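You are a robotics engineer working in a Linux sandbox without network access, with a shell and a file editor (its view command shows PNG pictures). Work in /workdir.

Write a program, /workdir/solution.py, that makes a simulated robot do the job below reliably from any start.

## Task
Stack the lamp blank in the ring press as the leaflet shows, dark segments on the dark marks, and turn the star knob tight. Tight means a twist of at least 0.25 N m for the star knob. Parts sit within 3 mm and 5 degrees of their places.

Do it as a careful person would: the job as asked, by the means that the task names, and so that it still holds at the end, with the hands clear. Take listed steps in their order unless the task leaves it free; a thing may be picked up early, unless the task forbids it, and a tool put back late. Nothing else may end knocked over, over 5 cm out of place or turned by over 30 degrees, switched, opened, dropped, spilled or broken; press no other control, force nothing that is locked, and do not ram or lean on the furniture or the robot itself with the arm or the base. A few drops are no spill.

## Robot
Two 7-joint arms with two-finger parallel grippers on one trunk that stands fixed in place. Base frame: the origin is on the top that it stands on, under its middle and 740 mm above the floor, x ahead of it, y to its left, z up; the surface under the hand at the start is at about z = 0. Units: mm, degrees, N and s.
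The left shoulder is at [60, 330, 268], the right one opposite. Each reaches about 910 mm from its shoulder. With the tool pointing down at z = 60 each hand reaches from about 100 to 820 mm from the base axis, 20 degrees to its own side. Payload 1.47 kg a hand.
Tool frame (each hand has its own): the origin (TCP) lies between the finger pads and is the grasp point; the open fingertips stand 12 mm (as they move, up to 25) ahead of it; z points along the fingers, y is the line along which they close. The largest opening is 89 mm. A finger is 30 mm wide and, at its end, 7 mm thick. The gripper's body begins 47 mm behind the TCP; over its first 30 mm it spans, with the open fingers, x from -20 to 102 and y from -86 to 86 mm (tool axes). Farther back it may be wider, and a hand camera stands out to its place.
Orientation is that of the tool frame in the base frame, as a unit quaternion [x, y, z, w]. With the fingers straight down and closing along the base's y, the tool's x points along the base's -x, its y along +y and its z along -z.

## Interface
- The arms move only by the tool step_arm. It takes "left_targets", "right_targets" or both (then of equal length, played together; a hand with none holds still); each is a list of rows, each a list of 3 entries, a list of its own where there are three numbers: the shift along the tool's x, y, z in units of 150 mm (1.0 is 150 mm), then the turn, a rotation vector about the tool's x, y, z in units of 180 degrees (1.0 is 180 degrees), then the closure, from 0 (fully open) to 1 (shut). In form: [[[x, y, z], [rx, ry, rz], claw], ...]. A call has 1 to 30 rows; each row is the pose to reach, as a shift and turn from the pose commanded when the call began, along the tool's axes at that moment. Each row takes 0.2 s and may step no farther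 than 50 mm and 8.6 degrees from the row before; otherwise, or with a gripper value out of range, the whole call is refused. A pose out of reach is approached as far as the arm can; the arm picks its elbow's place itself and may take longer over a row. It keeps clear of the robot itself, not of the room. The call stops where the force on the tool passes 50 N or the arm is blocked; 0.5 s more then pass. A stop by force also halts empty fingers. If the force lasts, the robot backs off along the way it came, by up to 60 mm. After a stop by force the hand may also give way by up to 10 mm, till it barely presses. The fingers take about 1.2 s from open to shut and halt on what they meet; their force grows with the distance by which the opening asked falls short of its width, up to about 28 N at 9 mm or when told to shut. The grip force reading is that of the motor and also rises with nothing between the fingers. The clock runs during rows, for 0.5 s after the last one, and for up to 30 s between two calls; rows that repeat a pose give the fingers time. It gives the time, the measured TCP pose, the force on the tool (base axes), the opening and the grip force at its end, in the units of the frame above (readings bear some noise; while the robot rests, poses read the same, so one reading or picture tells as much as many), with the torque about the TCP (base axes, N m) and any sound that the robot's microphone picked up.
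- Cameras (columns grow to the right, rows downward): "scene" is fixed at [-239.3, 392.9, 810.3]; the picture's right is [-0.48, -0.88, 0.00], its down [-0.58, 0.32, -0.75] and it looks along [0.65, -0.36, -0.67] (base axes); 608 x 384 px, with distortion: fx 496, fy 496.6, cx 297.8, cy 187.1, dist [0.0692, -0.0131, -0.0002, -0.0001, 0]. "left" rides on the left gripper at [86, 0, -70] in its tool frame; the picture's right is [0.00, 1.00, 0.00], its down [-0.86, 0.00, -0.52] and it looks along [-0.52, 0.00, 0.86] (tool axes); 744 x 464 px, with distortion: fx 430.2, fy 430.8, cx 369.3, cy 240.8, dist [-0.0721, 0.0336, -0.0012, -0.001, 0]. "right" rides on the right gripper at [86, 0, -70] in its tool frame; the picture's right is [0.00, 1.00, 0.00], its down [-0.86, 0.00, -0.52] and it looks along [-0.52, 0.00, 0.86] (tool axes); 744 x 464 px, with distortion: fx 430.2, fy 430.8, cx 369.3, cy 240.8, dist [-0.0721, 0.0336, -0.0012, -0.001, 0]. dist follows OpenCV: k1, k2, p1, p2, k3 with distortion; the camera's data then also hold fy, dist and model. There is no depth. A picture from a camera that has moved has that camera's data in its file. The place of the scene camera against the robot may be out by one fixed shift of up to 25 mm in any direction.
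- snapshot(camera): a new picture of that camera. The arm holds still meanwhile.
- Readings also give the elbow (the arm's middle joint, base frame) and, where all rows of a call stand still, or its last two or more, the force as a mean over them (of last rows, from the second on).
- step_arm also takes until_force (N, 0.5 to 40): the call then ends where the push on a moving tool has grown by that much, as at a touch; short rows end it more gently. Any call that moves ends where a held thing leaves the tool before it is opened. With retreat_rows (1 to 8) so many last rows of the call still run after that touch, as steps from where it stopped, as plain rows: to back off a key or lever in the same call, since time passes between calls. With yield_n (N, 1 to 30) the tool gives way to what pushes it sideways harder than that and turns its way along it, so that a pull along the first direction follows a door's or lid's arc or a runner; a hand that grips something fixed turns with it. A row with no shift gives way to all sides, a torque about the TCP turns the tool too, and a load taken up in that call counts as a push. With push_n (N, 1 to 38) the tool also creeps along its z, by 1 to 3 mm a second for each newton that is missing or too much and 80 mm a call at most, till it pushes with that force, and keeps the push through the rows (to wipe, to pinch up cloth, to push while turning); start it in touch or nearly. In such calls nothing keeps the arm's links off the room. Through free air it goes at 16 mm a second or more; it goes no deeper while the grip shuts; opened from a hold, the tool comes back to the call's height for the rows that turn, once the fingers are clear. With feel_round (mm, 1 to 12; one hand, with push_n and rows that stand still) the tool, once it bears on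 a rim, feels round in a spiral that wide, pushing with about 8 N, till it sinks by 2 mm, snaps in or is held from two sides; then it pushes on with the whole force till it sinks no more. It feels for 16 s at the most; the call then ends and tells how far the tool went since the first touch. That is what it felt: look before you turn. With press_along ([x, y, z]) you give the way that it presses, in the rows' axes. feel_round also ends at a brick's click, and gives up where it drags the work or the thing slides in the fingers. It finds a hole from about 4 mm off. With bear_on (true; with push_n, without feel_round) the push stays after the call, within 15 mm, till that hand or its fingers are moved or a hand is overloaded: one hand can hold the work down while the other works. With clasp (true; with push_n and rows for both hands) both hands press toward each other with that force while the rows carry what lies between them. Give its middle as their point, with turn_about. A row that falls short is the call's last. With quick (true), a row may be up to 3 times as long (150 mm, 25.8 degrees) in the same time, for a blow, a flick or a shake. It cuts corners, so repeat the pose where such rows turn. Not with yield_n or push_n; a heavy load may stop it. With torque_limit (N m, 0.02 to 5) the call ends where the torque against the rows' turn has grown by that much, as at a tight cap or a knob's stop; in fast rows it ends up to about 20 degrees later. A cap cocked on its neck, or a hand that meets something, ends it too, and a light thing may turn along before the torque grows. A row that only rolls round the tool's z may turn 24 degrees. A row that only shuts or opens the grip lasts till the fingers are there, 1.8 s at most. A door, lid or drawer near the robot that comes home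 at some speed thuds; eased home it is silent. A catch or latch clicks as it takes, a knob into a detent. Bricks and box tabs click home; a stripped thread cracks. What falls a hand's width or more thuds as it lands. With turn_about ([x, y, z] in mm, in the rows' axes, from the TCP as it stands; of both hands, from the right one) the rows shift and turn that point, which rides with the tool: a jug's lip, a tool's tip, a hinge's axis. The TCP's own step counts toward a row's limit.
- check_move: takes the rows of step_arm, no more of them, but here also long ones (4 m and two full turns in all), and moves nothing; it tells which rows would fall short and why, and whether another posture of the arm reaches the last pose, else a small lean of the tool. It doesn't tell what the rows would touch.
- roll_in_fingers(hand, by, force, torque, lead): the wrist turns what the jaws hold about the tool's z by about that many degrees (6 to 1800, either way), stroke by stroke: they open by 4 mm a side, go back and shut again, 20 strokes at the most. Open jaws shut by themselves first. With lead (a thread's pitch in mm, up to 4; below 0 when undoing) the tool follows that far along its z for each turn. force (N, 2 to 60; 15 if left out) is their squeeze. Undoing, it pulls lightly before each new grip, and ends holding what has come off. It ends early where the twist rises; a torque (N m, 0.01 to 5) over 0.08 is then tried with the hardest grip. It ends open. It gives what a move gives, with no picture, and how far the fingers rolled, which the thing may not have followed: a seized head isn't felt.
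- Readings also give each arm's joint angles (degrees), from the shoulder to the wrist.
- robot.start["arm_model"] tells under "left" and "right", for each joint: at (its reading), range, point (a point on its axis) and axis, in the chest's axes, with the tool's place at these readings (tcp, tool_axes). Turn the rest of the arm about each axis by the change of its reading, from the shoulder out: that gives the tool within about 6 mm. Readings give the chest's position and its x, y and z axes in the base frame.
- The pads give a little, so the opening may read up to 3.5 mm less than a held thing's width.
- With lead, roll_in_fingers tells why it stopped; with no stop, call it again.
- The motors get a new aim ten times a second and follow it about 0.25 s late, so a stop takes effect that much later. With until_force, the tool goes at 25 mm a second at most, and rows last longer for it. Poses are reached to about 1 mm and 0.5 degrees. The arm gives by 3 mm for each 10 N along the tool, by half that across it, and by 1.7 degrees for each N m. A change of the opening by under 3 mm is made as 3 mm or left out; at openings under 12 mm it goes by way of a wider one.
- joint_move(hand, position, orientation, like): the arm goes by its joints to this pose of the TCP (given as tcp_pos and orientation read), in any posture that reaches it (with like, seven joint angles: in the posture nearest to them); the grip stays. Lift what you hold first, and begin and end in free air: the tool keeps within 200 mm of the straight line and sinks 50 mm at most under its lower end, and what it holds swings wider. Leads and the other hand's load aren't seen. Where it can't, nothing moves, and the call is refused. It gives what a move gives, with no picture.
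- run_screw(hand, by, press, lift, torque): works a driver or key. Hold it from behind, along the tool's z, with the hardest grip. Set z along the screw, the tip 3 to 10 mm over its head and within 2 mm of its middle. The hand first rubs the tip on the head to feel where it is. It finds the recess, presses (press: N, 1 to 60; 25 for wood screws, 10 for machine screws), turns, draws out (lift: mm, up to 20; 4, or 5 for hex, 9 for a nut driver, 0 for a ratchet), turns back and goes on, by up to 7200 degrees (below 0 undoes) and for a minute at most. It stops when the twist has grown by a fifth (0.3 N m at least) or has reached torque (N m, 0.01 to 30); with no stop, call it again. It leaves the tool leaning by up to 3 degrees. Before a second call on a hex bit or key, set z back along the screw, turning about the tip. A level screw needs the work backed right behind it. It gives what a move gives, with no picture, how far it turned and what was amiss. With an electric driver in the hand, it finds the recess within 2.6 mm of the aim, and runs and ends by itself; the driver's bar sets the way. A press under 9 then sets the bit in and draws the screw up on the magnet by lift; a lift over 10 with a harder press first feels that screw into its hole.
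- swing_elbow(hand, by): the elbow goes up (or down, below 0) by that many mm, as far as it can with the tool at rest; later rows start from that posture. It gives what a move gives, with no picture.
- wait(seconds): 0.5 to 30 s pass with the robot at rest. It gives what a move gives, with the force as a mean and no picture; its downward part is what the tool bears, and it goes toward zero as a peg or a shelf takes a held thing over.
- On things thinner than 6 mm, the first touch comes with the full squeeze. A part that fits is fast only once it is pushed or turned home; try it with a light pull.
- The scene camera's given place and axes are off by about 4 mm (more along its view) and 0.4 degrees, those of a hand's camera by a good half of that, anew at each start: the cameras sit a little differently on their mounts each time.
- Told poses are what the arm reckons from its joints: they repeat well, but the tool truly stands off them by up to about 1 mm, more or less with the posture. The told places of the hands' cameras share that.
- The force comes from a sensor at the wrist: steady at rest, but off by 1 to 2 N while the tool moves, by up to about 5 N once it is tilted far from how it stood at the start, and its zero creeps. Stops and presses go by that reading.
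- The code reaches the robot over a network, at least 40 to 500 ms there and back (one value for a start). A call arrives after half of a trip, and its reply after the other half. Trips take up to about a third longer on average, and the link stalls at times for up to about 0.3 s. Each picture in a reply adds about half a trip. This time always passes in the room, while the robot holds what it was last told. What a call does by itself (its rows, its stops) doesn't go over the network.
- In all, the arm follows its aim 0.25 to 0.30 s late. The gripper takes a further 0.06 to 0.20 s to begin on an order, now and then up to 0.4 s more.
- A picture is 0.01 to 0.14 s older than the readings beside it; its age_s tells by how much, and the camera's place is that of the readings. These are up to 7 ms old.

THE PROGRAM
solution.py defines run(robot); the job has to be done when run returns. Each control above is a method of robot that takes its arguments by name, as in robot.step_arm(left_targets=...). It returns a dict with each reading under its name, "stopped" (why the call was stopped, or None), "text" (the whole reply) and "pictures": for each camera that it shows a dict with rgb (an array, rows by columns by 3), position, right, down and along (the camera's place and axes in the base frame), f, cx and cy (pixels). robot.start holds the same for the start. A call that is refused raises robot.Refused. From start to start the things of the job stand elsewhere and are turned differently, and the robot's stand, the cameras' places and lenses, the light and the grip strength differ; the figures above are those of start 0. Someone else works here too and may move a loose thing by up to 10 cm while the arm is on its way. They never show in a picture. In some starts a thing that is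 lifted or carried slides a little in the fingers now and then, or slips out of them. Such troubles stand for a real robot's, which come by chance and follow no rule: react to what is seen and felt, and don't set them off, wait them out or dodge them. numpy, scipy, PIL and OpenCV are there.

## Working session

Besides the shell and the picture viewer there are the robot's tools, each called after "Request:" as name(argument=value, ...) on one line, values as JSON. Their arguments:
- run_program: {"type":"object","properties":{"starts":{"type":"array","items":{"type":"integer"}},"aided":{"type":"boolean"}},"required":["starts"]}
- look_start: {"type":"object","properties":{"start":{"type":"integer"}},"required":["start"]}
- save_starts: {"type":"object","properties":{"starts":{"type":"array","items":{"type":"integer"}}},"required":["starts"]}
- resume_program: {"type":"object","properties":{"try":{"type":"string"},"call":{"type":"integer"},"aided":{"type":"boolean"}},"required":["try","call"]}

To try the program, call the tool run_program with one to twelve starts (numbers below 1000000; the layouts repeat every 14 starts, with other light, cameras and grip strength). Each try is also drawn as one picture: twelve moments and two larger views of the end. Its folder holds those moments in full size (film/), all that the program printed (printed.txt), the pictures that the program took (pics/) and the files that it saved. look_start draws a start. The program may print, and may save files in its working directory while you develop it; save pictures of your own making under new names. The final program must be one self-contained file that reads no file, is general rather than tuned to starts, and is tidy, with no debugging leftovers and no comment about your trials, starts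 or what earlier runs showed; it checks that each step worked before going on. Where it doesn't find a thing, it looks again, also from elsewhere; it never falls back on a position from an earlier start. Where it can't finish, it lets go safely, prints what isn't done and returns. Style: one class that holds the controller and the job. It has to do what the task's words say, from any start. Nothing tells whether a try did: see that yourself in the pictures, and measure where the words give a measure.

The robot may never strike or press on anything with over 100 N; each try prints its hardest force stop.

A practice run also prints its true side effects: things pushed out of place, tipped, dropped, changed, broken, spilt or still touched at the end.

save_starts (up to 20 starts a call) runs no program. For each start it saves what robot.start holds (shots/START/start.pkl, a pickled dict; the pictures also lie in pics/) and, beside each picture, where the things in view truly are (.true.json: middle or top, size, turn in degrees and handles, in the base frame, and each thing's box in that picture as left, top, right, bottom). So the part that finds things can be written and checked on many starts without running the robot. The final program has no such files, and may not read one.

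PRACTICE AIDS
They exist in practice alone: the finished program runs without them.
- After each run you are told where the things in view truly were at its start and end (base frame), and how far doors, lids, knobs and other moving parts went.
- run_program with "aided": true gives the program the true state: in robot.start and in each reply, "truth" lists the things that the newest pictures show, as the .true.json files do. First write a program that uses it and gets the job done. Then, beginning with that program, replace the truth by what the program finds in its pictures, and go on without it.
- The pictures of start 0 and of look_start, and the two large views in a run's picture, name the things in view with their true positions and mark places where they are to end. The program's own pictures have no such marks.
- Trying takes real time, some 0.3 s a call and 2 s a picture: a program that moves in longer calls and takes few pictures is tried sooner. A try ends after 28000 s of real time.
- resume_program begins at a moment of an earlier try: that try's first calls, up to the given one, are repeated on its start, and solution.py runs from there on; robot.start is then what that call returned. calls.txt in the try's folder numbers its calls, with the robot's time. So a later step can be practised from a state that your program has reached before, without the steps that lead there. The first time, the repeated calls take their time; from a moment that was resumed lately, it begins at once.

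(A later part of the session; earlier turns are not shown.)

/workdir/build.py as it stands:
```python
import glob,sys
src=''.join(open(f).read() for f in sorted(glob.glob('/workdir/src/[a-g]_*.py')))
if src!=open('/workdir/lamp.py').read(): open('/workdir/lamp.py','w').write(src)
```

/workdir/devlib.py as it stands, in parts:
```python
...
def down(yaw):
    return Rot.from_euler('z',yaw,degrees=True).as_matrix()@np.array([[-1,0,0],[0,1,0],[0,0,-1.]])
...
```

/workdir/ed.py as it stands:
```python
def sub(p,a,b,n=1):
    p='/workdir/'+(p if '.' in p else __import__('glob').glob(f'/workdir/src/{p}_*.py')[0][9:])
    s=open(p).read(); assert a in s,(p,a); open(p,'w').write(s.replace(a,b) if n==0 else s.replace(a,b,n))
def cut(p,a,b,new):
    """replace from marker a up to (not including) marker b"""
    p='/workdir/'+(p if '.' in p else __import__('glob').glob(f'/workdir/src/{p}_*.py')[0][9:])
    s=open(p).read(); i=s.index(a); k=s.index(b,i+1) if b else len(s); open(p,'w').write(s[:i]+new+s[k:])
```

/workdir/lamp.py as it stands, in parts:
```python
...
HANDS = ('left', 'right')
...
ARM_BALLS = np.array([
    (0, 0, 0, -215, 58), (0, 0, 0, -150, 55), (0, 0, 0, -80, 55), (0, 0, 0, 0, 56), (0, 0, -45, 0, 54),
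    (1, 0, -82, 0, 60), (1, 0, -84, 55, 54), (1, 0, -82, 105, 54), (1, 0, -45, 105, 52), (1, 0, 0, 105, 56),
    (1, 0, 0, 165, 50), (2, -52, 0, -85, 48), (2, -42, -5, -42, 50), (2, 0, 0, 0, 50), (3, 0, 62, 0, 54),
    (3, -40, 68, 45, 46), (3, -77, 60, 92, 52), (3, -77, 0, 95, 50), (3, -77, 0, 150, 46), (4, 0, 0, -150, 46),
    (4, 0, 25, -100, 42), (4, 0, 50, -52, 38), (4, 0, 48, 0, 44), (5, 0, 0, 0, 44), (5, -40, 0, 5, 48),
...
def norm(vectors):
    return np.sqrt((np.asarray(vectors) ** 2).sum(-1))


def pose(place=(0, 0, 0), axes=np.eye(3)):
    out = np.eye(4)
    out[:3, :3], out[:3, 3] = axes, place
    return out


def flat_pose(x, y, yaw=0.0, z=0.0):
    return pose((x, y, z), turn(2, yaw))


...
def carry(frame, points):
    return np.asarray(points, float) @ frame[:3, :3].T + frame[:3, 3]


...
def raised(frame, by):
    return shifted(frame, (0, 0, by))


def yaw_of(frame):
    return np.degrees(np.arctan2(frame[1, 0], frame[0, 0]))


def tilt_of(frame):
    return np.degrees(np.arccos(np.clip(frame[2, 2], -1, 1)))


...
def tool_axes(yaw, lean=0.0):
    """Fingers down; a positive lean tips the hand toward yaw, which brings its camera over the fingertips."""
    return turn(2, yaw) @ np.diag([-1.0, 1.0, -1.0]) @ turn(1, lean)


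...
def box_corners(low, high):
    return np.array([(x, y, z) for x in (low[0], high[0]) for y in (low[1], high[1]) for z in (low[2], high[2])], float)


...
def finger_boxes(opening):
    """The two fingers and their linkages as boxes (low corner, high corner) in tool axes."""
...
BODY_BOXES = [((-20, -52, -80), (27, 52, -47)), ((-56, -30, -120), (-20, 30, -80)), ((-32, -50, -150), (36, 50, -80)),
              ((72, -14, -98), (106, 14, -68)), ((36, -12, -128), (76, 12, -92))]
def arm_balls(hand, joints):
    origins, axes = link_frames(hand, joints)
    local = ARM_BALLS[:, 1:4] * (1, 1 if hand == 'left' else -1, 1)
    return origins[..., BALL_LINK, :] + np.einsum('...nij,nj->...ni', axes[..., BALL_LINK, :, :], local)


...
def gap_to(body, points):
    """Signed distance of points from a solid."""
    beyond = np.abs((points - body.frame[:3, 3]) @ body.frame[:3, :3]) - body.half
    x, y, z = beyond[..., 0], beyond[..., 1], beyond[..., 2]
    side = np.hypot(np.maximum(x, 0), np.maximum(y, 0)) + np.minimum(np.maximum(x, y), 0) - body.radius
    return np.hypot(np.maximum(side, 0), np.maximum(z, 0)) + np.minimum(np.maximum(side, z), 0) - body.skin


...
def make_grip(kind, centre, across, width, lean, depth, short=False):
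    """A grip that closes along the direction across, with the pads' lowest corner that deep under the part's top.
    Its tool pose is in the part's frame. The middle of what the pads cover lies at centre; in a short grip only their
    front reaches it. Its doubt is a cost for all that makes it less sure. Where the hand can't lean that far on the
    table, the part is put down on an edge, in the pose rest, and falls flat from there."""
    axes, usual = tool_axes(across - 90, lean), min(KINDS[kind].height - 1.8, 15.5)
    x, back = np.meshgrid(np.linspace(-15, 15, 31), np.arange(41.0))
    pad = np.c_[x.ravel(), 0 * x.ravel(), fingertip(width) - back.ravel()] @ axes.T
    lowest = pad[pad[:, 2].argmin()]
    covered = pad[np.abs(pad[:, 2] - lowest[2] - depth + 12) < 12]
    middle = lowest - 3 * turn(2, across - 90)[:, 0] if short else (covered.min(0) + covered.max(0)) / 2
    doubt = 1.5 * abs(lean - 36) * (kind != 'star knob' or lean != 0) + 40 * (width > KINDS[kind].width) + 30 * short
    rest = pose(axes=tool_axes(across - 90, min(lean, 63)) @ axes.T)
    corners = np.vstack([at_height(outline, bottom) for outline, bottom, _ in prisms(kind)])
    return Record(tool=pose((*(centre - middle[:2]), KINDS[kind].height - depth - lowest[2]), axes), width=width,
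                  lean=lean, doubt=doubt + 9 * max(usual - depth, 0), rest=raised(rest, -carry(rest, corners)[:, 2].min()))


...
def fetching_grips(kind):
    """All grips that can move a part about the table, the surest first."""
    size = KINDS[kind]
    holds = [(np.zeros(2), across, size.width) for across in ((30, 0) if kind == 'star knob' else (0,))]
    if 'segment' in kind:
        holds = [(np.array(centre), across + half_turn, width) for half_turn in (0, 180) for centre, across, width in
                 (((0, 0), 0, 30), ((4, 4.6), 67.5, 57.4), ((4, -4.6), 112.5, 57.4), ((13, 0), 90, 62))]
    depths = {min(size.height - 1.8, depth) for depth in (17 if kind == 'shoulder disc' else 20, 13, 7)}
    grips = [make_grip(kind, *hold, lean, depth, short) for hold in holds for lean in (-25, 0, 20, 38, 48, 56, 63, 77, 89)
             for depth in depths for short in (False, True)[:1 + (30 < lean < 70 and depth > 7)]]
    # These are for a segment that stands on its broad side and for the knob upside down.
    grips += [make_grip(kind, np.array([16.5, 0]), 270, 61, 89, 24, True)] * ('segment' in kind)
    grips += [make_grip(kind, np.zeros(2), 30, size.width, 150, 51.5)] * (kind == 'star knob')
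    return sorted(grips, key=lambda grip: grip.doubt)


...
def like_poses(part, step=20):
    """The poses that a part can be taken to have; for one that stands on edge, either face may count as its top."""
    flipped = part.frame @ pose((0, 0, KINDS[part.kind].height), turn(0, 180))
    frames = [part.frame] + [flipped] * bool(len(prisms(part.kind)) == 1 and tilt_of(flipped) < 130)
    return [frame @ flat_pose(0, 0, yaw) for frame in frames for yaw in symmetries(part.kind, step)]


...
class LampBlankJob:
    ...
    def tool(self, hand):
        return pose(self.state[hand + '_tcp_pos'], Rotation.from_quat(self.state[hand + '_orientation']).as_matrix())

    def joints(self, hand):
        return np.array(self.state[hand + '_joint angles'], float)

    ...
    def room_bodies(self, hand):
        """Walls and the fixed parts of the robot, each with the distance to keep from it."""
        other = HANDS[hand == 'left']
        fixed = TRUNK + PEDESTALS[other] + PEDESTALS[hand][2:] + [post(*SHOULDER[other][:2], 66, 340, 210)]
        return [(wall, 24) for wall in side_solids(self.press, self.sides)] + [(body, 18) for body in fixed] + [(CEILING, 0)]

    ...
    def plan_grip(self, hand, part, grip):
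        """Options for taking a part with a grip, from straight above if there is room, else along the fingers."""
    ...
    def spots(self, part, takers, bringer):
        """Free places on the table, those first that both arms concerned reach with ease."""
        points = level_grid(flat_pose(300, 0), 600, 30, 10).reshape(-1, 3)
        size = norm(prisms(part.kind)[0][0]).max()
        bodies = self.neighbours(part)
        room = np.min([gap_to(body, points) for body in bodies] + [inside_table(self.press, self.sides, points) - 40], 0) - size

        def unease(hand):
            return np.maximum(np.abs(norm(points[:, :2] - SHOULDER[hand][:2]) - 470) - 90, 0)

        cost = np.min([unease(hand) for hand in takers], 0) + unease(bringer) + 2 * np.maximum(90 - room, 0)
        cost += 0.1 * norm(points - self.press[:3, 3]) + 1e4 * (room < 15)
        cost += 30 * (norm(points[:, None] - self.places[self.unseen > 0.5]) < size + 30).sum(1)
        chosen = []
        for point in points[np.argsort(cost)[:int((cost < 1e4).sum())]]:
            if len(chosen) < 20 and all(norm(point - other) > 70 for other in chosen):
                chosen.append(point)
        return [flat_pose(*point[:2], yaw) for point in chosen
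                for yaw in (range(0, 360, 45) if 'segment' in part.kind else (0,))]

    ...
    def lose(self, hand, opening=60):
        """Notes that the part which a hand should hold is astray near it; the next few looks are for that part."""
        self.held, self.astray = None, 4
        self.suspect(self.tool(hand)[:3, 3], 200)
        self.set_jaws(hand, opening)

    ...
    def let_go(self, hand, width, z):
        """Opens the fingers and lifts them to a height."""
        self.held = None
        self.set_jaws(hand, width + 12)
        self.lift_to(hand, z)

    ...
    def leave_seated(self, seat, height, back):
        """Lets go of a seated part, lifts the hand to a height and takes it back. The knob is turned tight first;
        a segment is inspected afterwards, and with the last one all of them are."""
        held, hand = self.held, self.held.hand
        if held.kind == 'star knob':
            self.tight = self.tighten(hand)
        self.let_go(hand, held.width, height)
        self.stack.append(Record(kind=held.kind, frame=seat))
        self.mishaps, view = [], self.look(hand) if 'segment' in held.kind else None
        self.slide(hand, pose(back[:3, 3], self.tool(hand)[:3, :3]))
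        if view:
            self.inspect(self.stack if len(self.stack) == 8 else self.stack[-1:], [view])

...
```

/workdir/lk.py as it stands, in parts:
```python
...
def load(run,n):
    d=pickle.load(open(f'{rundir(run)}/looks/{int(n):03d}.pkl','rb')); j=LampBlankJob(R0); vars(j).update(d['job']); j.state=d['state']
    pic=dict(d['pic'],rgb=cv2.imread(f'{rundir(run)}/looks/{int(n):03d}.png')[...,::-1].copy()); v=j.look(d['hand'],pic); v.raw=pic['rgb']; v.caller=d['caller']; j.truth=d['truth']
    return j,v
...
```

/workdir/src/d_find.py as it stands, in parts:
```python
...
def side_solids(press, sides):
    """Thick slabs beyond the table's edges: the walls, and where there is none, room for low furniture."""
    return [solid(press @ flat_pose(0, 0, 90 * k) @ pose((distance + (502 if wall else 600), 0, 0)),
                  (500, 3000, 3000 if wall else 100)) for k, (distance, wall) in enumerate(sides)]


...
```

```bash
cd /workdir && cat lg.sh ev.py | head -60; ls tries 2>/dev/null | tail -5; ls; bash lg.sh 039_start99 535 640 200 | grep -v "joint l\|joint r" | head -120
```

```text
# usage: lg.sh RUN from to [width]
awk -v a=$2 -v b=$3 '{ if (match($0,/^  #[0-9]+/)) n=substr($0,4,RLENGTH-3)+0; if (n>=a && n<=b) print }' runs/$1/log.txt | sed -e "s/ M\[[^]]*\]//" -e "s/the force on the tool changed by as much as was asked/force/" -e "s/'until_force': /uf/" -e "s/ t0.0)/)/g" -e "s/ (\(left\|right\) hand)//" -e "s/plan_transfer\[.*\]\] ->/plan ->/" | cut -c1-${4:-170}
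"""notable events in logs: python3 ev.py 024 [024_start2 ...]"""
import sys,glob,re,numpy as np
for pat in sys.argv[1:]:
  for d in sorted(glob.glob(f'/workdir/runs/{pat}*' if '_' not in pat else f'/workdir/runs/{pat}')):
    out=[]; st='-'; n=0
    for l in open(d+'/log.txt'):
        m=re.match(r'=== state (\d+) stack (\d+)',l)
        if m: st=m[2]
        m=re.match(r'  #(\d+)',l)
        if m: n=m[1]
        e=None
        if l.startswith('search'): e='search'
        elif 'feel_round' in l: e='feel'+(re.search(r'touch: (\[.*?\])',l)[1].replace(' ','') if 'touch: ' in l else '')
        elif re.match(r' (pick|seat_segment|thread_on|screw_on|leave_seated|tighten).*-> False',l): e=l.split('[')[0].split()[0]+'-FAIL'
        elif 'TRAVEL FAILED' in l: e='travel-FAIL'
        elif 'REFUSED' in l: e='refused'
        elif l.startswith(' forget'): e='forget:'+l[8:].split('(')[0]
        elif l.startswith('   NEAR'): e='near'+l.split()[1]+l.split()[2]
        elif 'leant' in l or 'blocked' in l: e='LEANT:'+l[l.index(' g'):][7:90].strip()
        elif 'sound' in l or 'thud' in l or 'left the' in l: e='SOUND:'+l[l.index(' g'):][7:110].strip()
        elif l.startswith(' fit_hold change'):
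            if 'None' in l: e='hold?'
            else:
                v=np.array(l[l.index('[')+1:l.index(']')].split(),float)
                if np.linalg.norm(v[:3])>3 or abs(v[4])>1: e='slid(%.0f,%.0f,%.0fdeg)'%(v[0],v[2],v[4])
        elif l.startswith('pick') and 'spotNone' not in l: e='fetch'
        elif l.startswith('  upd') and float(re.search(r' by ([\d.]+)',l)[1])>8: e='moved%s:%s'%(re.search(r' by ([\d.]+)',l)[1],l[6:].split('(')[0])
        elif l.startswith(' plan_transfer') and '-> None' in l: e='NOPLAN'
        elif l.startswith('CHAOS'): e='DROP'
        elif l.startswith(' examine'): e='ex:'+l[l.index('->')+3:].strip().replace(' segment','').replace(' ring','')
        elif l.startswith('Traceback'): e='CRASH'
        elif l.startswith('END'): e=l.strip()
        if e and not (out and out[-1].split(' ',1)[1][:4]==e[:4]=='near'): out.append(f's{st}#{n} {e}')
    print(d.split('/')[-1],'; '.join(out)[:1800])
__pycache__
all9.sh
build.py
cam.py
carve.py
collect.py
conf.json
dev.py
devlib.py
ds.py
ed.py
ev.py
kin.py
lamp.py
lamp_safe032.py
lay.py
lg.sh
lk.py
maps.py
meas.py
ov.py
p1.py
p2.py
p3.py
pics
runs
s1.py
s2.py
s2a.py
s3.py
s4.py
s5.py
s6.py
shots
solution.py
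src
st
start0
stub.py
t1.py
t10.py
t11.py
t12.py
t13.py
t14.py
t15.py
t16.py
t17.py
t18.py
t19.py
t2.py
t20.py
t21.py
t22.py
t23.py
t24.py
t25.py
t26.py
t27.py
t28.py
t29.py
t3.py
t30.py
t31.py
t32.py
t33.py
t4.py
t5.py
t6.py
t7.py
t8.py
t9.py
truth.py
v.py
  #535 look right by look_from
 find_stray star knob views2 score 0.46 (121.3,209.2,32.7 y85.2 t173.7) c [121.1 210.8  17.8] true [118.0, 216.0, 15.0] yaw26 tilt180
  #541 look right by look_from
 find_stray star knob views3 score 0.43 (118.1,215.5,30.3 y-153.8 t179.3) c [118.1 215.7  15.3] true [118.0, 216.0, 15.0] yaw26 tilt180
 examine[star knob [view]] -> star knob(118.1,215.5,30.3 y-153.8 t179.3) [39s]
 note[star knob(118.1,215.5,30.3 y-153.8 t179.3)] -> None
 search -> None [48s]
=== state 541 stack 13 loose 1 unseen 485
 plan -> plan[right star knob(118.1,215.5,30.3 y-153.8 t179.3) lean150 w56.0 play18 c324 spot(210.0,30.0,0.0 y0.0)]
pick(plan[right star knob(118.1,215.5,30.3 y-153.8 t179.3) lean150 w56.0 play18 c324 spot(210.0,30.0,0.0 y0.0)]) real1179
  #542 t1057 step_ r 1  p[ 63.6 160.6 169.1] F[ 0.5 -0.6  0.3] op73.6 g0.0  
   NEAR -18 idx484 J[  56.8   -4.5  -26.    86.8    0.7  118.1 -115.9]
  #551 look right by pick
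  #552 t1071 step_ r 1  p[122.  212.2  68.4] F[ 0.7 -0.9  0.1] op73.6 g0.2  
  #553 t1074 step_ r 11 {uf6} p[121.5 213.5  28.8] F[ 0.4 -1.   0. ] op73.6 g0.1  
  #554 t1076 step_ r 1  p[121.4 213.5  29. ] F[ 0.3 -1.3  0.1] op55.6 g27.3  
  #555 t1078 step_ r 6  p[121.6 212.   90.4] F[ 0.5 -0.7 -0.4] op55.6 g27.4  
  #556 look right by check_hold
 pick -> True [22s]
 carry_to[(210.0,30.0,0.0 y0.0)] -> [(210.0,30.0,88.7 y88.3 t87.0) (210.0,30.0,26.7 y88.3 t87.0)] [10s]
  #562 look right by check_hold
  #563 t1091 step_ r 13 {uf8.0} p[209.3  29.7  40.7] F[ 0.4 -1.  -0.7] op55.6 g27.4  
  #564 t1094 step_ r 23 {uf4.0} p[209.1  29.8  31.4] F[ 0.2 -1.1  0.2] op55.6 g27.1 STOP stopped in row 11: force 
 touch_down[right (209.5,29.7,29.8 y180.0 t117.1)] -> 1.57 [5s]
  #565 t1095 step_ r 1  p[209.1  29.8  31.4] F[ 0.5 -1.1 -0.4] op68.3 g0.1  
  #566 t1097 step_ r 6  p[209.   29.7  92.6] F[ 0.3 -1.3  0.1] op68.3 g0.1  
=== state 566 stack 13 loose 1 unseen 444
 plan -> plan[left star knob(210.2,29.8,0.0 y88.2) lean0 w56.0 play18 c79 spotNone]
pick(plan[left star knob(210.2,29.8,0.0 y88.2) lean0 w56.0 play18 c79 spotNone]) real1221
  #567 t1099 step_ l 1  p[357.1 154.6 425.9] F[ 0.3  0.4 -0.8] op74.0 g0.0  
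  #573 look left by pick
 suspect[[210.2  29.8   0. ] 170] -> None
 forget[star knob(210.2,29.8,0.0 y88.2)] -> None
 suspect[[210.2  29.8   0. ] 170] -> None
 forget[star knob(210.2,29.8,0.0 y88.2)] -> None
 pick -> False [8s]
=== state 573 stack 13 loose 0 unseen 740
search(star knob) real1229
  #578 look right by look_from
 find_stray star knob views1 score 0.51 (162.3,30.6,25.5 y4.2 t85.7) c [177.3  30.4  26.6] true [193.0, 30.0, 28.0] yaw-91 tilt90
  #583 look left by look_from
 find_stray star knob views2 score 0.40 (208.5,28.8,26.8 y94.4 t90.1) c [193.5  28.9  26.8] true [193.0, 30.0, 28.0] yaw-91 tilt90
  #591 look right by look_from
 find_stray star knob views3 score 0.41 (208.5,28.6,26.8 y89.5 t90.0) c [193.5  28.8  26.8] true [193.0, 30.0, 28.0] yaw-91 tilt90
 examine[star knob [view]] -> star knob(208.5,28.6,26.8 y89.5 t90.0) [31s]
 note[star knob(208.5,28.6,26.8 y89.5 t90.0)] -> None
 search -> None [40s]
=== state 591 stack 13 loose 1 unseen 402
 plan -> plan[right star knob(208.5,28.6,26.8 y89.5 t90.0) lean150 w56.0 play18 c240 spot(210.0,30.0,0.0 y0.0)]
pick(plan[right star knob(208.5,28.6,26.8 y89.5 t90.0) lean150 w56.0 play18 c240 spot(210.0,30.0,0.0 y0.0)]) real1272
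  #592 t1152 step_ r 1  p[172.4 102.  178.1] F[ 0.5 -0.8  0.1] op74.5 g0.1  
  #595 look right by pick
  #596 t1157 step_ r 1  p[206.5  29.9  71.3] F[ 0.3 -0.8  0.2] op74.5 g0.0  
  #597 t1160 step_ r 11 {uf6} p[206.7  28.5  31. ] F[ 0.5 -0.7 -0.1] op74.5 g0.1  
  #598 t1162 step_ r 1  p[207.   28.8  31.3] F[ 0.6 -1.1  0.2] op55.9 g27.7  
  #599 t1164 step_ r 6  p[205.3  30.8  93.2] F[ 0.5 -0.7 -0.6] op55.9 g27.1  
  #600 look right by check_hold
 pick -> True [17s]
 carry_to[(210.0,30.0,0.0 y0.0)] -> [(210.0,30.0,88.7 y88.3 t87.0) (210.0,30.0,26.7 y88.3 t87.0)]
  #602 look right by check_hold
  #603 t1169 step_ r 13 {uf8.0} p[208.5  29.9  41.4] F[ 0.4 -0.7 -0.4] op55.9 g27.2  
  #604 t1172 step_ r 23 {uf4.0} p[207.9  30.5  30.7] F[ 0.5 -1.3  0.5] op55.9 g27.9 STOP stopped in row 12: force 
 touch_down[right (208.0,30.0,30.5 y-179.8 t117.1)] -> 0.16 [6s]
  #605 t1173 step_ r 1  p[207.9  30.5  30.6] F[ 0.6 -1.   0.3] op67.7 g0.0  
  #606 t1175 step_ r 6  p[207.6  29.6  93.2] F[ 0.4 -1.1  0.1] op67.7 g0.0  
=== state 606 stack 13 loose 1 unseen 395
 plan -> plan[left star knob(209.2,30.5,0.0 y88.4) lean0 w56.0 play18 c77 spotNone]
pick(plan[left star knob(209.2,30.5,0.0 y88.4) lean0 w56.0 play18 c77 spotNone]) real1300
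  #607 t1177 step_ l 1  p[430.3 290.  436.6] F[ 0.5  0.4 -0.8] op74.0 g0.0  
  #613 look left by pick
 suspect[[209.2  30.5   0. ] 170] -> None
 forget[star knob(209.2,30.5,0.0 y88.4)] -> None
 suspect[[209.2  30.5   0. ] 170] -> None
 forget[star knob(209.2,30.5,0.0 y88.4)] -> None
 pick -> False [9s]
=== state 613 stack 13 loose 0 unseen 696
search(star knob) real1309
  #618 look right by look_from
 find_stray star knob views1 score 0.39 (189.1,12.3,6.3 y-31.1 t35.2) c [192.6  20.2  18.5] true [193.0, 31.0, 28.0] yaw-91 tilt90
  #621 look right by look_from
 find_stray star knob views2 score 0.49 (207.4,31.2,26.8 y89.8 t90.2) c [192.4  31.3  26.8] true [193.0, 31.0, 28.0] yaw-91 tilt90
  #623 look right by look_from
 find_stray star knob views3 score 0.44 (207.5,31.1,27.0 y-90.6 t90.4) c [192.5  31.2  26.9] true [193.0, 31.0, 28.0] yaw-91 tilt90
 examine[star knob [view]] -> star knob(207.5,31.1,27.0 y-90.6 t90.4) [18s]
 note[star knob(207.5,31.1,27.0 y-90.6 t90.4)] -> None
 search -> None [28s]
=== state 623 stack 13 loose 1 unseen 381
 plan -> plan[right star knob(207.5,31.1,27.0 y-90.6 t90.4) lean150 w56.0 play18 c243 spot(210.0,30.0,0.0 y0.0)]
pick(plan[right star knob(207.5,31.1,27.0 y-90.6 t90.4) lean150 w56.0 play18 c243 spot(210.0,30.0,0.0 y0.0)]) real1340
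  #624 t1215 step_ r 1  p[209.6 106.2 177.9] F[ 0.5 -1.   0.5] op73.6 g0.0  
  #626 look right by pick
  #627 t1220 step_ r 1  p[205.9  32.7  72. ] F[ 0.4 -0.7  0. ] op73.6 g0.0  
  #628 t1223 step_ r 11 {uf6} p[205.8  30.9  31.5] F[ 0.4 -0.7  0.4] op73.6 g0.1  
  #629 t1224 step_ r 1  p[205.8  30.9  31.6] F[ 0.5 -0.7  0.4] op55.6 g26.9  
  #630 t1226 step_ r 6  p[204.8  32.5  93.4] F[ 0.8 -0.7 -0.4] op55.6 g27.5  
  #631 look right by check_hold
 pick -> True [14s]
 carry_to[(210.0,30.0,0.0 y0.0)] -> [(210.0,30.0,88.7 y88.3 t87.0) (210.0,30.0,26.7 y88.3 t87.0)]
  #633 look right by check_hold
  #634 t1231 step_ r 13 {uf8.0} p[208.6  30.1  41.5] F[ 0.6 -1.1  0. ] op55.6 g27.4  
  #635 t1234 step_ r 23 {uf4.0} p[208.6  30.   30.9] F[ 0.4 -1.2  0.7] op55.6 g27.0 STOP stopped in row 12: force 
 touch_down[right (208.2,29.9,30.6 y179.8 t117.1)] -> 0.25 [7s]
  #636 t1235 step_ r 1  p[208.5  30.   30.8] F[ 0.5 -1.2  0.2] op67.7 g0.2  
  #637 t1237 step_ r 6  p[208.4  30.   94.1] F[ 0.3 -1.   0.3] op67.7 g0.0  
=== state 637 stack 13 loose 1 unseen 361
 plan -> plan[left star knob(210.1,30.0,0.0 y88.2) lean0 w56.0 play18 c69 spotNone]
pick(plan[left star knob(210.1,30.0,0.0 y88.2) lean0 w56.0 play18 c69 spotNone]) real1367
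  #638 t1240 step_ l 1  p[550.2 220.1 243.3] F[ 0.1  0.3 -1.1] op74.0 g0.1  
```

```bash
cd /workdir && cat t29.py | head -50; cat lk.py | head -40; ls runs/039_start99/states | tail -12
```

```text
"""planning for strays in resting poses"""
from t9 import *
rng=np.random.default_rng(int(sys.argv[1]))
def rest(kind,up,xy,yaw,z=0):
    up=np.array(up,float)/norm(up); A=turn(2,yaw)@turn(1,-np.degrees(np.arccos(up[2])))@turn(2,-np.degrees(np.arctan2(up[1],up[0])))
    F=pose((*xy,0),A); return raised(F,z-carry(F,part_points(kind))[:,2].min())
cases=[('dark segment',(1,0,0)),('dark segment',(-1,0,0)),('dark segment',(.383,-.924,0)),('dark segment',(.3,.3,1)),('star knob',(.65,.1,.75)),('star knob',(0,0,-1)),('star knob',(1,0,0)),('large ring',(1,0,0)),('small ring',(.5,0,1)),('washer',(.4,0,1)),('shoulder disc',(.2,0,1))]
for kind,up in cases:
  for k in (0,5):
    j,r=job_for(k); j.places=j.open_places(); j.unseen=0*j.places[:,0]
    for q in ORDER[:ORDER.index(kind)]:
        j.stack.append(Record(kind=q,frame=j.seats(q)[0]))
    j.loose=[p for p in j.loose if p.kind in j.missing()[1:] and p.kind!=kind]
    while True:
        xy=j.press[:2,3]+rng.uniform(-300,300,2); F=rest(kind,up,xy,rng.uniform(0,360))
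        if hand_gap([F],part_points(kind),j.neighbours())>10: break
    part=Record(kind=kind,frame=F); j.loose.append(part); t=time.time(); plan=j.plan_transfer([part])
    print(kind,up,k,xy.round(),None if plan is None else f'{plan.hand} lean{plan.grip.lean} w{plan.grip.width} d{plan.grip.doubt:.0f} c{plan.total:.0f} rest{tilt_of(plan.grip.rest):.0f} down{-plan.ways[plan.index[0]][1][2,2]:.2f} y{plan.ways[plan.index[0]][1][2,1]:.2f}',f'{time.time()-t:.0f}s',flush=True)
import pickle,glob,sys,os,numpy as np,cv2
import build
from lamp import *
from cam import save,grid
np.set_printoptions(precision=2,suppress=True,linewidth=180)
class R0:
    start={}
def rundir(r): return r if '/' in str(r) else glob.glob(f'/workdir/runs/{r}*')[0]
def load(run,n):
    d=pickle.load(open(f'{rundir(run)}/looks/{int(n):03d}.pkl','rb')); j=LampBlankJob(R0); vars(j).update(d['job']); j.state=d['state']
    pic=dict(d['pic'],rgb=cv2.imread(f'{rundir(run)}/looks/{int(n):03d}.png')[...,::-1].copy()); v=j.look(d['hand'],pic); v.raw=pic['rgb']; v.caller=d['caller']; j.truth=d['truth']
    return j,v
def dots(im,v,frame,edges,col):
    for u in project(v,carry(frame,edges[:,:3])): cv2.circle(im,tuple(np.round(u*4).astype(int)),4,col,-1,cv2.LINE_AA,2)
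def overlay(j,v,gain=1.0):
    im=np.clip(v.raw*gain,0,255).astype(np.uint8)
    cv2.drawContours(im,cv2.findContours(v.clear,cv2.RETR_LIST,cv2.CHAIN_APPROX_NONE)[0],-1,(0,255,0),1)
    if j.press is not None: dots(im,v,j.press,press_edges(),(0,255,255))
    for p in j.loose+j.stack: dots(im,v,p.frame,part_edges(p.kind),(255,0,255))
    if j.held: dots(im,v,j.tool(j.held.hand)@j.held.frame,part_edges(j.held.kind),(255,255,0))
    return im
if __name__=='__main__':
    ims=[]
    for n in sys.argv[2:]:
        run,n=n.split(':') if ':' in n else (sys.argv[1],n)
        j,v=load(run,n); im=overlay(j,v); cv2.putText(im,f'{n} {v.caller}',(5,20),0,.6,(255,255,0),2); ims.append(im)
    save('a',grid(ims,2) if len(ims)>1 else ims[0])
528.pkl
541.pkl
566.pkl
573.pkl
591.pkl
606.pkl
613.pkl
623.pkl
637.pkl
644.pkl
658.pkl
676.pkl
```

```bash
cd /workdir && cat > t34.py <<'E'
from lk import *
j,v=load('039_start99',591); vars(j).update(pickle.load(open('runs/039_start99/states/591.pkl','rb')))
part=j.loose[0]; print(part.frame)
for g in fetching_grips('star knob'):
    r=[]
    for h in HANDS:
        p=j.plan_grip(h,part,g); r.append(None if p is None else round(p.cost.min()))
    corners = np.vstack([box_corners(*box) for box in finger_boxes(g.width) + finger_boxes(g.width + 18) + BODY_BOXES])
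    low=max(carry(f@g.tool,corners)[:,2].min() for f in like_poses(part))
    print(g.lean,round(g.doubt),g.tool[:3,3],r,round(low,1))
E
python3 t34.py 2>&1 | head -90
```

```text
[[  0.01   0.    -1.   208.52]
 [  0.88   0.48   0.01  28.65]
 [  0.48  -0.88  -0.    26.76]
 [  0.     0.     0.     1.  ]]
0 0 [ 0.    0.   31.61] [None, None] -30.0
0 0 [ 0.    0.   31.61] [None, None] -36.7
38 3 [ 2.81 -4.86 36.27] [None, None] -9.7
38 3 [ 0.   -5.61 36.27] [None, None] -11.4
48 18 [ 1.97 -3.42 35.61] [None, None] 3.7
48 18 [ 0.   -3.95 35.61] [None, None] -11.0
0 22 [ 0.    0.   38.61] [None, None] -30.0
0 22 [ 0.    0.   38.61] [None, None] -36.7
20 24 [ 1.9  -3.29 35.44] [None, None] -36.8
20 24 [ 0.   -3.8  35.44] [None, None] -42.5
38 26 [ 2.42 -4.19 43.27] [None, None] -10.5
38 26 [ 0.   -4.84 43.27] [None, None] -12.0
56 30 [ 0.87 -1.5  34.52] [None, None] 1.3
56 30 [ 0.   -1.73 34.52] [None, None] -12.8
38 33 [ 2.24 -3.89 36.27] [None, None] -10.8
38 33 [ 0.   -4.49 36.27] [None, None] -12.3
48 40 [ 2.33 -4.03 42.61] [None, None] 4.4
63 40 [-0.19  0.33 33.18] [None, None] -0.6
48 40 [ 0.   -4.65 42.61] [None, None] -10.4
63 40 [-0.    0.38 33.18] [None, None] -14.2
20 46 [ 2.58 -4.48 42.44] [None, None] -36.1
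20 46 [ 0.   -5.17 42.44] [None, None] -41.3
48 48 [ 4.51 -7.82 35.61] [None, None] 8.8
48 48 [ 0.   -9.03 35.61] [None, None] -6.5
56 52 [ 2.1  -3.63 41.52] [None, None] 3.8
56 52 [ 0.   -4.19 41.52] [None, None] -10.6
38 56 [ 2.24 -3.89 43.27] [None, None] -10.8
38 56 [ 0.   -4.49 43.27] [None, None] -12.3
56 60 [  6.27 -10.85  34.52] [None, None] 12.1
56 60 [  0.   -12.53  34.52] [None, None] -3.3
77 62 [ 0.22 -0.39 29.48] [None, None] 1.9
77 62 [ 0.   -0.45 29.48] [None, None] -11.7
63 63 [ 1.58 -2.73 40.18] [None, None] 3.0
63 63 [ 0.   -3.15 40.18] [None, None] -11.1
48 70 [ 4.51 -7.82 42.61] [None, None] 8.8
63 70 [  7.72 -13.38  33.18] [None, None] 15.3
48 70 [ 0.   -9.03 42.61] [None, None] -6.5
63 70 [  0.   -15.45  33.18] [None, None] -0.3
0 76 [ 0.    0.   44.61] [None, None] -30.0
0 76 [ 0.    0.   44.61] [None, None] -36.7
38 80 [ 1.68 -2.91 49.27] [None, None] -11.9
89 80 [ 0.76 -1.32 25.37] [None, None] 5.5
38 80 [ 0.   -3.36 49.27] [None, None] -13.3
89 80 [ 0.   -1.53 25.37] [None, None] -8.4
56 82 [  6.27 -10.85  41.52] [None, None] 12.1
56 82 [  0.   -12.53  41.52] [None, None] -3.3
77 84 [-0.17  0.29 36.48] [None, None] 1.1
77 84 [-0.    0.34 36.48] [None, None] -12.4
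-25 92 [-2.24  3.88 35.93] [None, None] 7.7
-25 92 [-0.    4.49 35.93] [None, None] -8.7
63 93 [  7.72 -13.38  40.18] [None, None] 15.3
63 93 [  0.   -15.45  40.18] [None, None] -0.3
48 94 [ 2.66 -4.61 48.61] [None, None] 5.1
48 94 [ 0.   -5.32 48.61] [None, None] -9.8
20 100 [ 0.75 -1.3  48.44] [None, None] -38.0
20 100 [ 0.   -1.5  48.44] [None, None] -44.5
89 102 [ 0.73 -1.27 32.37] [None, None] 5.5
89 102 [ 0.   -1.47 32.37] [None, None] -8.5
56 106 [ 3.4  -5.88 47.52] [None, None] 6.4
56 106 [ 0.   -6.79 47.52] [None, None] -8.3
-25 114 [-3.09  5.35 42.93] [None, None] 9.3
-25 114 [-0.    6.18 42.93] [None, None] -7.3
63 117 [ 3.68 -6.37 46.18] [None, None] 7.2
63 117 [ 0.   -7.35 46.18] [None, None] -7.4
77 138 [ 1.69 -2.92 42.48] [None, None] 4.8
77 138 [ 0.   -3.37 42.48] [None, None] -9.2
89 156 [ 0.71 -1.22 38.37] [None, None] 5.4
89 156 [ 0.   -1.41 38.37] [None, None] -8.5
-25 168 [-0.66  1.14 48.93] [None, None] 4.5
-25 168 [-0.    1.31 48.93] [None, None] -11.5
150 171 [ 2.28 -3.95  1.92] [173, 172] 6.7
```

```bash
cd /workdir && cat > /tmp/e1.py <<'E'
from ed import *
sub('e',"""    rest = pose(axes=tool_axes(across - 90, min(lean, 63)) @ axes.T)
""","""    rest = pose(axes=tool_axes(across - 90, np.clip(lean, -25, 63)) @ axes.T)
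    doubt += 9 * max(usual - depth, 0) + 2 * max(tilt_of(rest) - 27, 0)
""")
sub('e',"""                  lean=lean, doubt=doubt + 9 * max(usual - depth, 0), rest=raised(rest, -carry(rest, corners)[:, 2].min()))""",
"""                  lean=lean, doubt=doubt, rest=raised(rest, -carry(rest, corners)[:, 2].min()))""")
sub('e',"""    # These are for a segment that stands on its broad side and for the knob upside down.
    grips += [make_grip(kind, np.array([16.5, 0]), 270, 61, 89, 24, True)] * ('segment' in kind)
    grips += [make_grip(kind, np.zeros(2), 30, size.width, 150, 51.5)] * (kind == 'star knob')
""","""    # These are for a segment that stands on its broad side, and for the knob on its rim or upside down.
    grips += [make_grip(kind, np.array([16.5, 0]), 270, 61, 89, 24, True)] * ('segment' in kind)
    grips += [make_grip(kind, *hold, lean, depth) for hold in holds * (kind == 'star knob')
              for lean, depth in ((-48, 20), (-89, 20), (150, 51.5))]
""")
sub('f',"""        cost += 0.1 * norm(points - self.press[:3, 3]) + 1e4 * (room < 15)
""","""        cost += 0.1 * norm(points - self.press[:3, 3]) + 1e4 * (room < 15)
        cost += np.maximum(190 - room, 0) * (tilt_of(part.frame) > 60)
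""")
sub('g',"""        self.let_go(hand, held.width, height)
        self.loose.append(Record(kind=held.kind, frame=flat_pose(*frame[:2, 3], yaw_of(frame)), seen_from=300, seen_in=None))
""","""        self.let_go(hand, held.width, height)
        if tilt_of(frame) > 20:
            return self.lose(hand)
        self.loose.append(Record(kind=held.kind, frame=flat_pose(*frame[:2, 3], yaw_of(frame)), seen_from=300, seen_in=None))
""")
E
PYTHONPATH=.:$PYTHONPATH python3 /tmp/e1.py; python3 t34.py | grep -v "None, None"; bash lg.sh 039_start95 105 125 260; grep -c leant runs/039_start95/log.txt
```

```text
[[  0.01   0.    -1.   208.52]
 [  0.88   0.48   0.01  28.65]
 [  0.48  -0.88  -0.    26.76]
 [  0.     0.     0.     1.  ]]
-89 262 [-0.76  1.32 25.37] [273, 273] 5.5
150 291 [ 2.28 -3.95  1.92] [293, 292] 6.7
  #105 t198 step_ l 10 {uf6} p[913.  189.   30.4] F[0.3 0.4 0.1] op74.9 g0.0  
  #106 t201 step_ l 1  p[914.  189.5  30.7] F[-0.3 -0.5  1.7] op56.6 g21.5  
  #107 t203 step_ l 6  p[912.6 189.   91.3] F[0.5 0.  0.1] op56.6 g20.5  
  #108 look left by check_hold
 fit_hold change [ 0.6  0.5  0.7 -0.   0.   0. ] world (921.0,196.4,60.7 y-9.1 t0.1) true [921.0, 196.0, 74.0] yaw-9 tilt0
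 pick -> True [30s]
  #109 t211 joint r  dq5 p[  34.4 -325.4  481.1] F[ 0.3 -0.3  0. ] op42.2 g0.0  
   NEAR -17 idx181 J[   9.5  -71.7    9.   110.9   -5.7  139.5 -142.1]
  #110 t212 joint r  dq4 p[ -32.7 -202.5  542. ] F[ 0.3 -0.6 -0.1] op42.2 g0.1  
  #111 t214 joint r  dq3 p[-169.  -121.4  568.3] F[ 0.5 -0.7 -0.3] op42.2 g0.0  
  #112 t216 joint r  dq24 p[-211.7 -151.3  524. ] F[-0.2 -0.8  0.3] op42.2 g0.0  
  #113 t219 joint r  dq0 p[-198.  -200.8  507.8] F[-0.2 -0.8 -0.2] op42.2 g0.1  
  #114 t220 joint r  dq1 p[-197.7 -266.9  459. ] F[-0.2 -0.8  0.2] op42.2 g0.1  
  #115 t222 joint r  dq0 p[-185.6 -229.3  487.7] F[ 0.  -0.8 -0.1] op42.2 g0.1  
  #116 t223 joint r  dq2 p[-183.3 -170.6  506.8] F[ 0.3 -0.6 -0.4] op42.2 g0.0  
  #117 t224 joint r  dq1 p[-237.6 -252.4  498.6] F[ 0.5 -0.4 -0.5] op42.2 g0.0  the right upper arm leant on something, up to 10 N
  #118 t226 joint l  dq0 p[870.9  98.5  85.3] F[-0.3  0.3 -0.4] op56.6 g20.6  the right upper arm leant on something, up to 24 N
  #119 t228 joint l  dq1 p[811.6  11.4  83.6] F[ 0.6 -0.8 -0.4] op56.6 g20.9  the right upper arm leant on something, up to 21 N
  #120 t229 joint l  dq1 p[737.3 -69.6  87.6] F[ 0.4 -0.5 -0.1] op56.6 g19.9  the right upper arm leant on something, up to 21 N
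  #121 t230 joint l  dq0 p[ 642.7 -144.1  100.6] F[ 0.4 -0.1  0.1] op56.6 g20.8  the right upper arm leant on something, up to 17 N
  #122 t232 joint l  dq1 p[ 556.2 -193.9  116.6] F[0.3 0.2 0. ] op56.6 g21.1  the right upper arm leant on something, up to 17 N
  #123 t234 joint l  dq0 p[ 459.5 -149.6   85. ] F[ 0.   0.2 -0.2] op56.6 g20.6  the right upper arm leant on something, up to 16 N
  #124 t236 joint l  dq3 p[392.5 -85.7 100. ] F[0.5 0.  0. ] op56.6 g20.0  the right upper arm leant on something, up to 21 N
  #125 t237 joint l  dq0 p[284.1 -80.4  81.9] F[ 0.5 -0.1  0.2] op56.6 g20.7  the right upper arm leant on something, up to 15 N
236
```

```bash
cd /workdir && cat > t35.py <<'E'
from lk import *
import sys
run=sys.argv[1]
ns=sorted(int(os.path.basename(f)[:3]) for f in glob.glob(f'runs/{run}/looks/*.pkl'))
n=min(x for x in ns if x>=int(sys.argv[2])); j,v=load(run,n); print(n)
for h in HANDS:
    q=j.joints(h); print(h,q)
    B=arm_balls(h,q); 
    for k,(b,d) in enumerate(j.room_bodies(h)):
        g=gap_to(b,B)-ARM_BALLS[:,4]; g[:4]=999
        if g.min()<40: print('  body',k,b.frame[:3,3],b.half,b.radius,'ball',g.argmin(),B[g.argmin()],round(g.min(),1))
print(j.press,j.sides)
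for b in side_solids(j.press,j.sides): print(b.frame[:3,3],yaw_of(b.frame),b.half)
E
python3 t35.py 039_start95 126; grep -n "def side_solids" -A14 src/*.py; grep -n "def find_table" -A45 src/d_find.py; grep -n "leant" runs/0*/log.txt | cut -d: -f1 | uniq -c
```

```text
127
left [ 88.2  33.1  10.6 105.5 -50.9  85.1 146.8]
  body 12 [  60. -330.  275.] [ 0.  0. 65.] 66 ball 25 [ -15.93 -206.82  229.98] 28.7
right [ 123.1  -24.8   34.    90.     0.5  113.3 -116.7]
  body 3 [ 460.69 -985.74    0.  ] [ 500. 3000. 3000.] 0.0 ball 12 [ 106.17 -419.17  498.33] 16.8
[[  1.    -0.     0.   459.88]
 [  0.     1.     0.    56.26]
 [  0.     0.     1.     0.  ]
 [  0.     0.     0.     1.  ]] [(np.float64(600.0), True), (np.float64(360.0), np.False_), (np.float64(651.0), np.False_), (np.float64(540.0), np.True_)]
[1561.88   57.11    0.  ] 0.04428310285970817 [ 500. 3000. 3000.]
[ 459.14 1016.26    0.  ] 90.04428310285971 [ 500. 3000.  100.]
[-791.12   55.29    0.  ] -179.95571689714032 [ 500. 3000.  100.]
[ 460.69 -985.74    0.  ] -89.9557168971403 [ 500. 3000. 3000.]
src/d_find.py:80:def side_solids(press, sides):
src/d_find.py-81-    """Thick slabs beyond the table's edges: the walls, and where there is none, room for low furniture."""
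src/d_find.py-82-    return [solid(press @ flat_pose(0, 0, 90 * k) @ pose((distance + (502 if wall else 600), 0, 0)),
src/d_find.py-83-                  (500, 3000, 3000 if wall else 100)) for k, (distance, wall) in enumerate(sides)]
src/d_find.py-84-
src/d_find.py-85-
src/d_find.py-86-def inside_table(press, sides, points):
src/d_find.py-87-    """How far inside the table's edges points lie."""
src/d_find.py-88-    local = carry(inverse(press), points)
src/d_find.py-89-    return np.min([distance - local @ turn(2, 90 * k)[:, 0] for k, (distance, _) in enumerate(sides)], 0)
src/d_find.py-90-
src/d_find.py-91-
src/d_find.py-92-def wood_image(view):
src/d_find.py-93-    """1 where a view shows wood, 0 where it shows the grey table."""
src/d_find.py-94-    bright, warm = tones(view.rgb)
60:def find_table(views, masks, press):
61-    """For each of the press's four sides, how far off the table ends and whether a wall may stand there."""
62-    images, step, sides = [tones(view.rgb)[1] for view in views], 3.0, []
63-    distances = np.arange(150, 1100, step)
64-    for k in range(4):
65-        x, y = np.meshgrid(distances, np.arange(-600, 601, 6.0))
66-        warm, count = mosaic(views, images, masks, carry(press @ flat_pose(0, 0, 90 * k), np.stack([x, y, 0 * x], -1)))
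67-        usable = (count[:, :-6] > 0) & (count[:, 6:] > 0) & (np.abs(warm[:, :-6]) < 0.05)
68-        rises = (usable & (warm[:, 6:] - warm[:, :-6] > 0.05)).sum(0)
69-        edges = np.flatnonzero((rises > 0.55 * usable.sum(0)) & (rises >= 10))
70-        if len(edges):
71-            index = int(np.mean(edges[edges < edges[0] + 8])) + 3
72-            band = np.s_[usable[:, index - 3], index + 5:index + 50]
73-            beyond = warm[band][count[band] > 0]
74-            sides.append((distances[index], len(beyond) < 400 or np.percentile(beyond, 35) > 0.15))
75-        else:
76-            sides.append((distances[np.flatnonzero(usable.sum(0) >= 20).max(initial=0) + 6], True))
77-    return sides
78-
79-
80-def side_solids(press, sides):
81-    """Thick slabs beyond the table's edges: the walls, and where there is none, room for low furniture."""
82-    return [solid(press @ flat_pose(0, 0, 90 * k) @ pose((distance + (502 if wall else 600), 0, 0)),
83-                  (500, 3000, 3000 if wall else 100)) for k, (distance, wall) in enumerate(sides)]
84-
85-
86-def inside_table(press, sides, points):
87-    """How far inside the table's edges points lie."""
88-    local = carry(inverse(press), points)
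89-    return np.min([distance - local @ turn(2, 90 * k)[:, 0] for k, (distance, _) in enumerate(sides)], 0)
90-
91-
92-def wood_image(view):
93-    """1 where a view shows wood, 0 where it shows the grey table."""
94-    bright, warm = tones(view.rgb)
95-    return ramp(warm + 0.08 * ramp(bright, 1.3, 1.7), 0.07, 0.15)
96-
97-
98-def stencil(view, kind, frame, step, half):
99-    """A part's silhouette as a view shows it on the level of its top, on a square grid round the part."""
100-    out, top, eye = np.zeros((2 * half + 1,) * 2, np.uint8), frame[2, 3] + KINDS[kind].height, view.frame[:3, 3]
101-    for outline, bottom, upper in prisms(kind):
102-        rims = [carry(frame, at_height(outline, z)) for z in (bottom, upper)]
103-        rims = [(eye + (rim - eye) * (top - eye[2]) / (rim[:, 2:] - eye[2]) - frame[:3, 3])[:, :2] for rim in rims]
104-        for share in np.linspace(0, 1, 5):
105-            corners = (rims[0] * share + rims[1] * (1 - share)) / step + half
      5 runs/018_start12/log.txt
      1 runs/037_start17/log.txt
    236 runs/039_start95/log.txt
```

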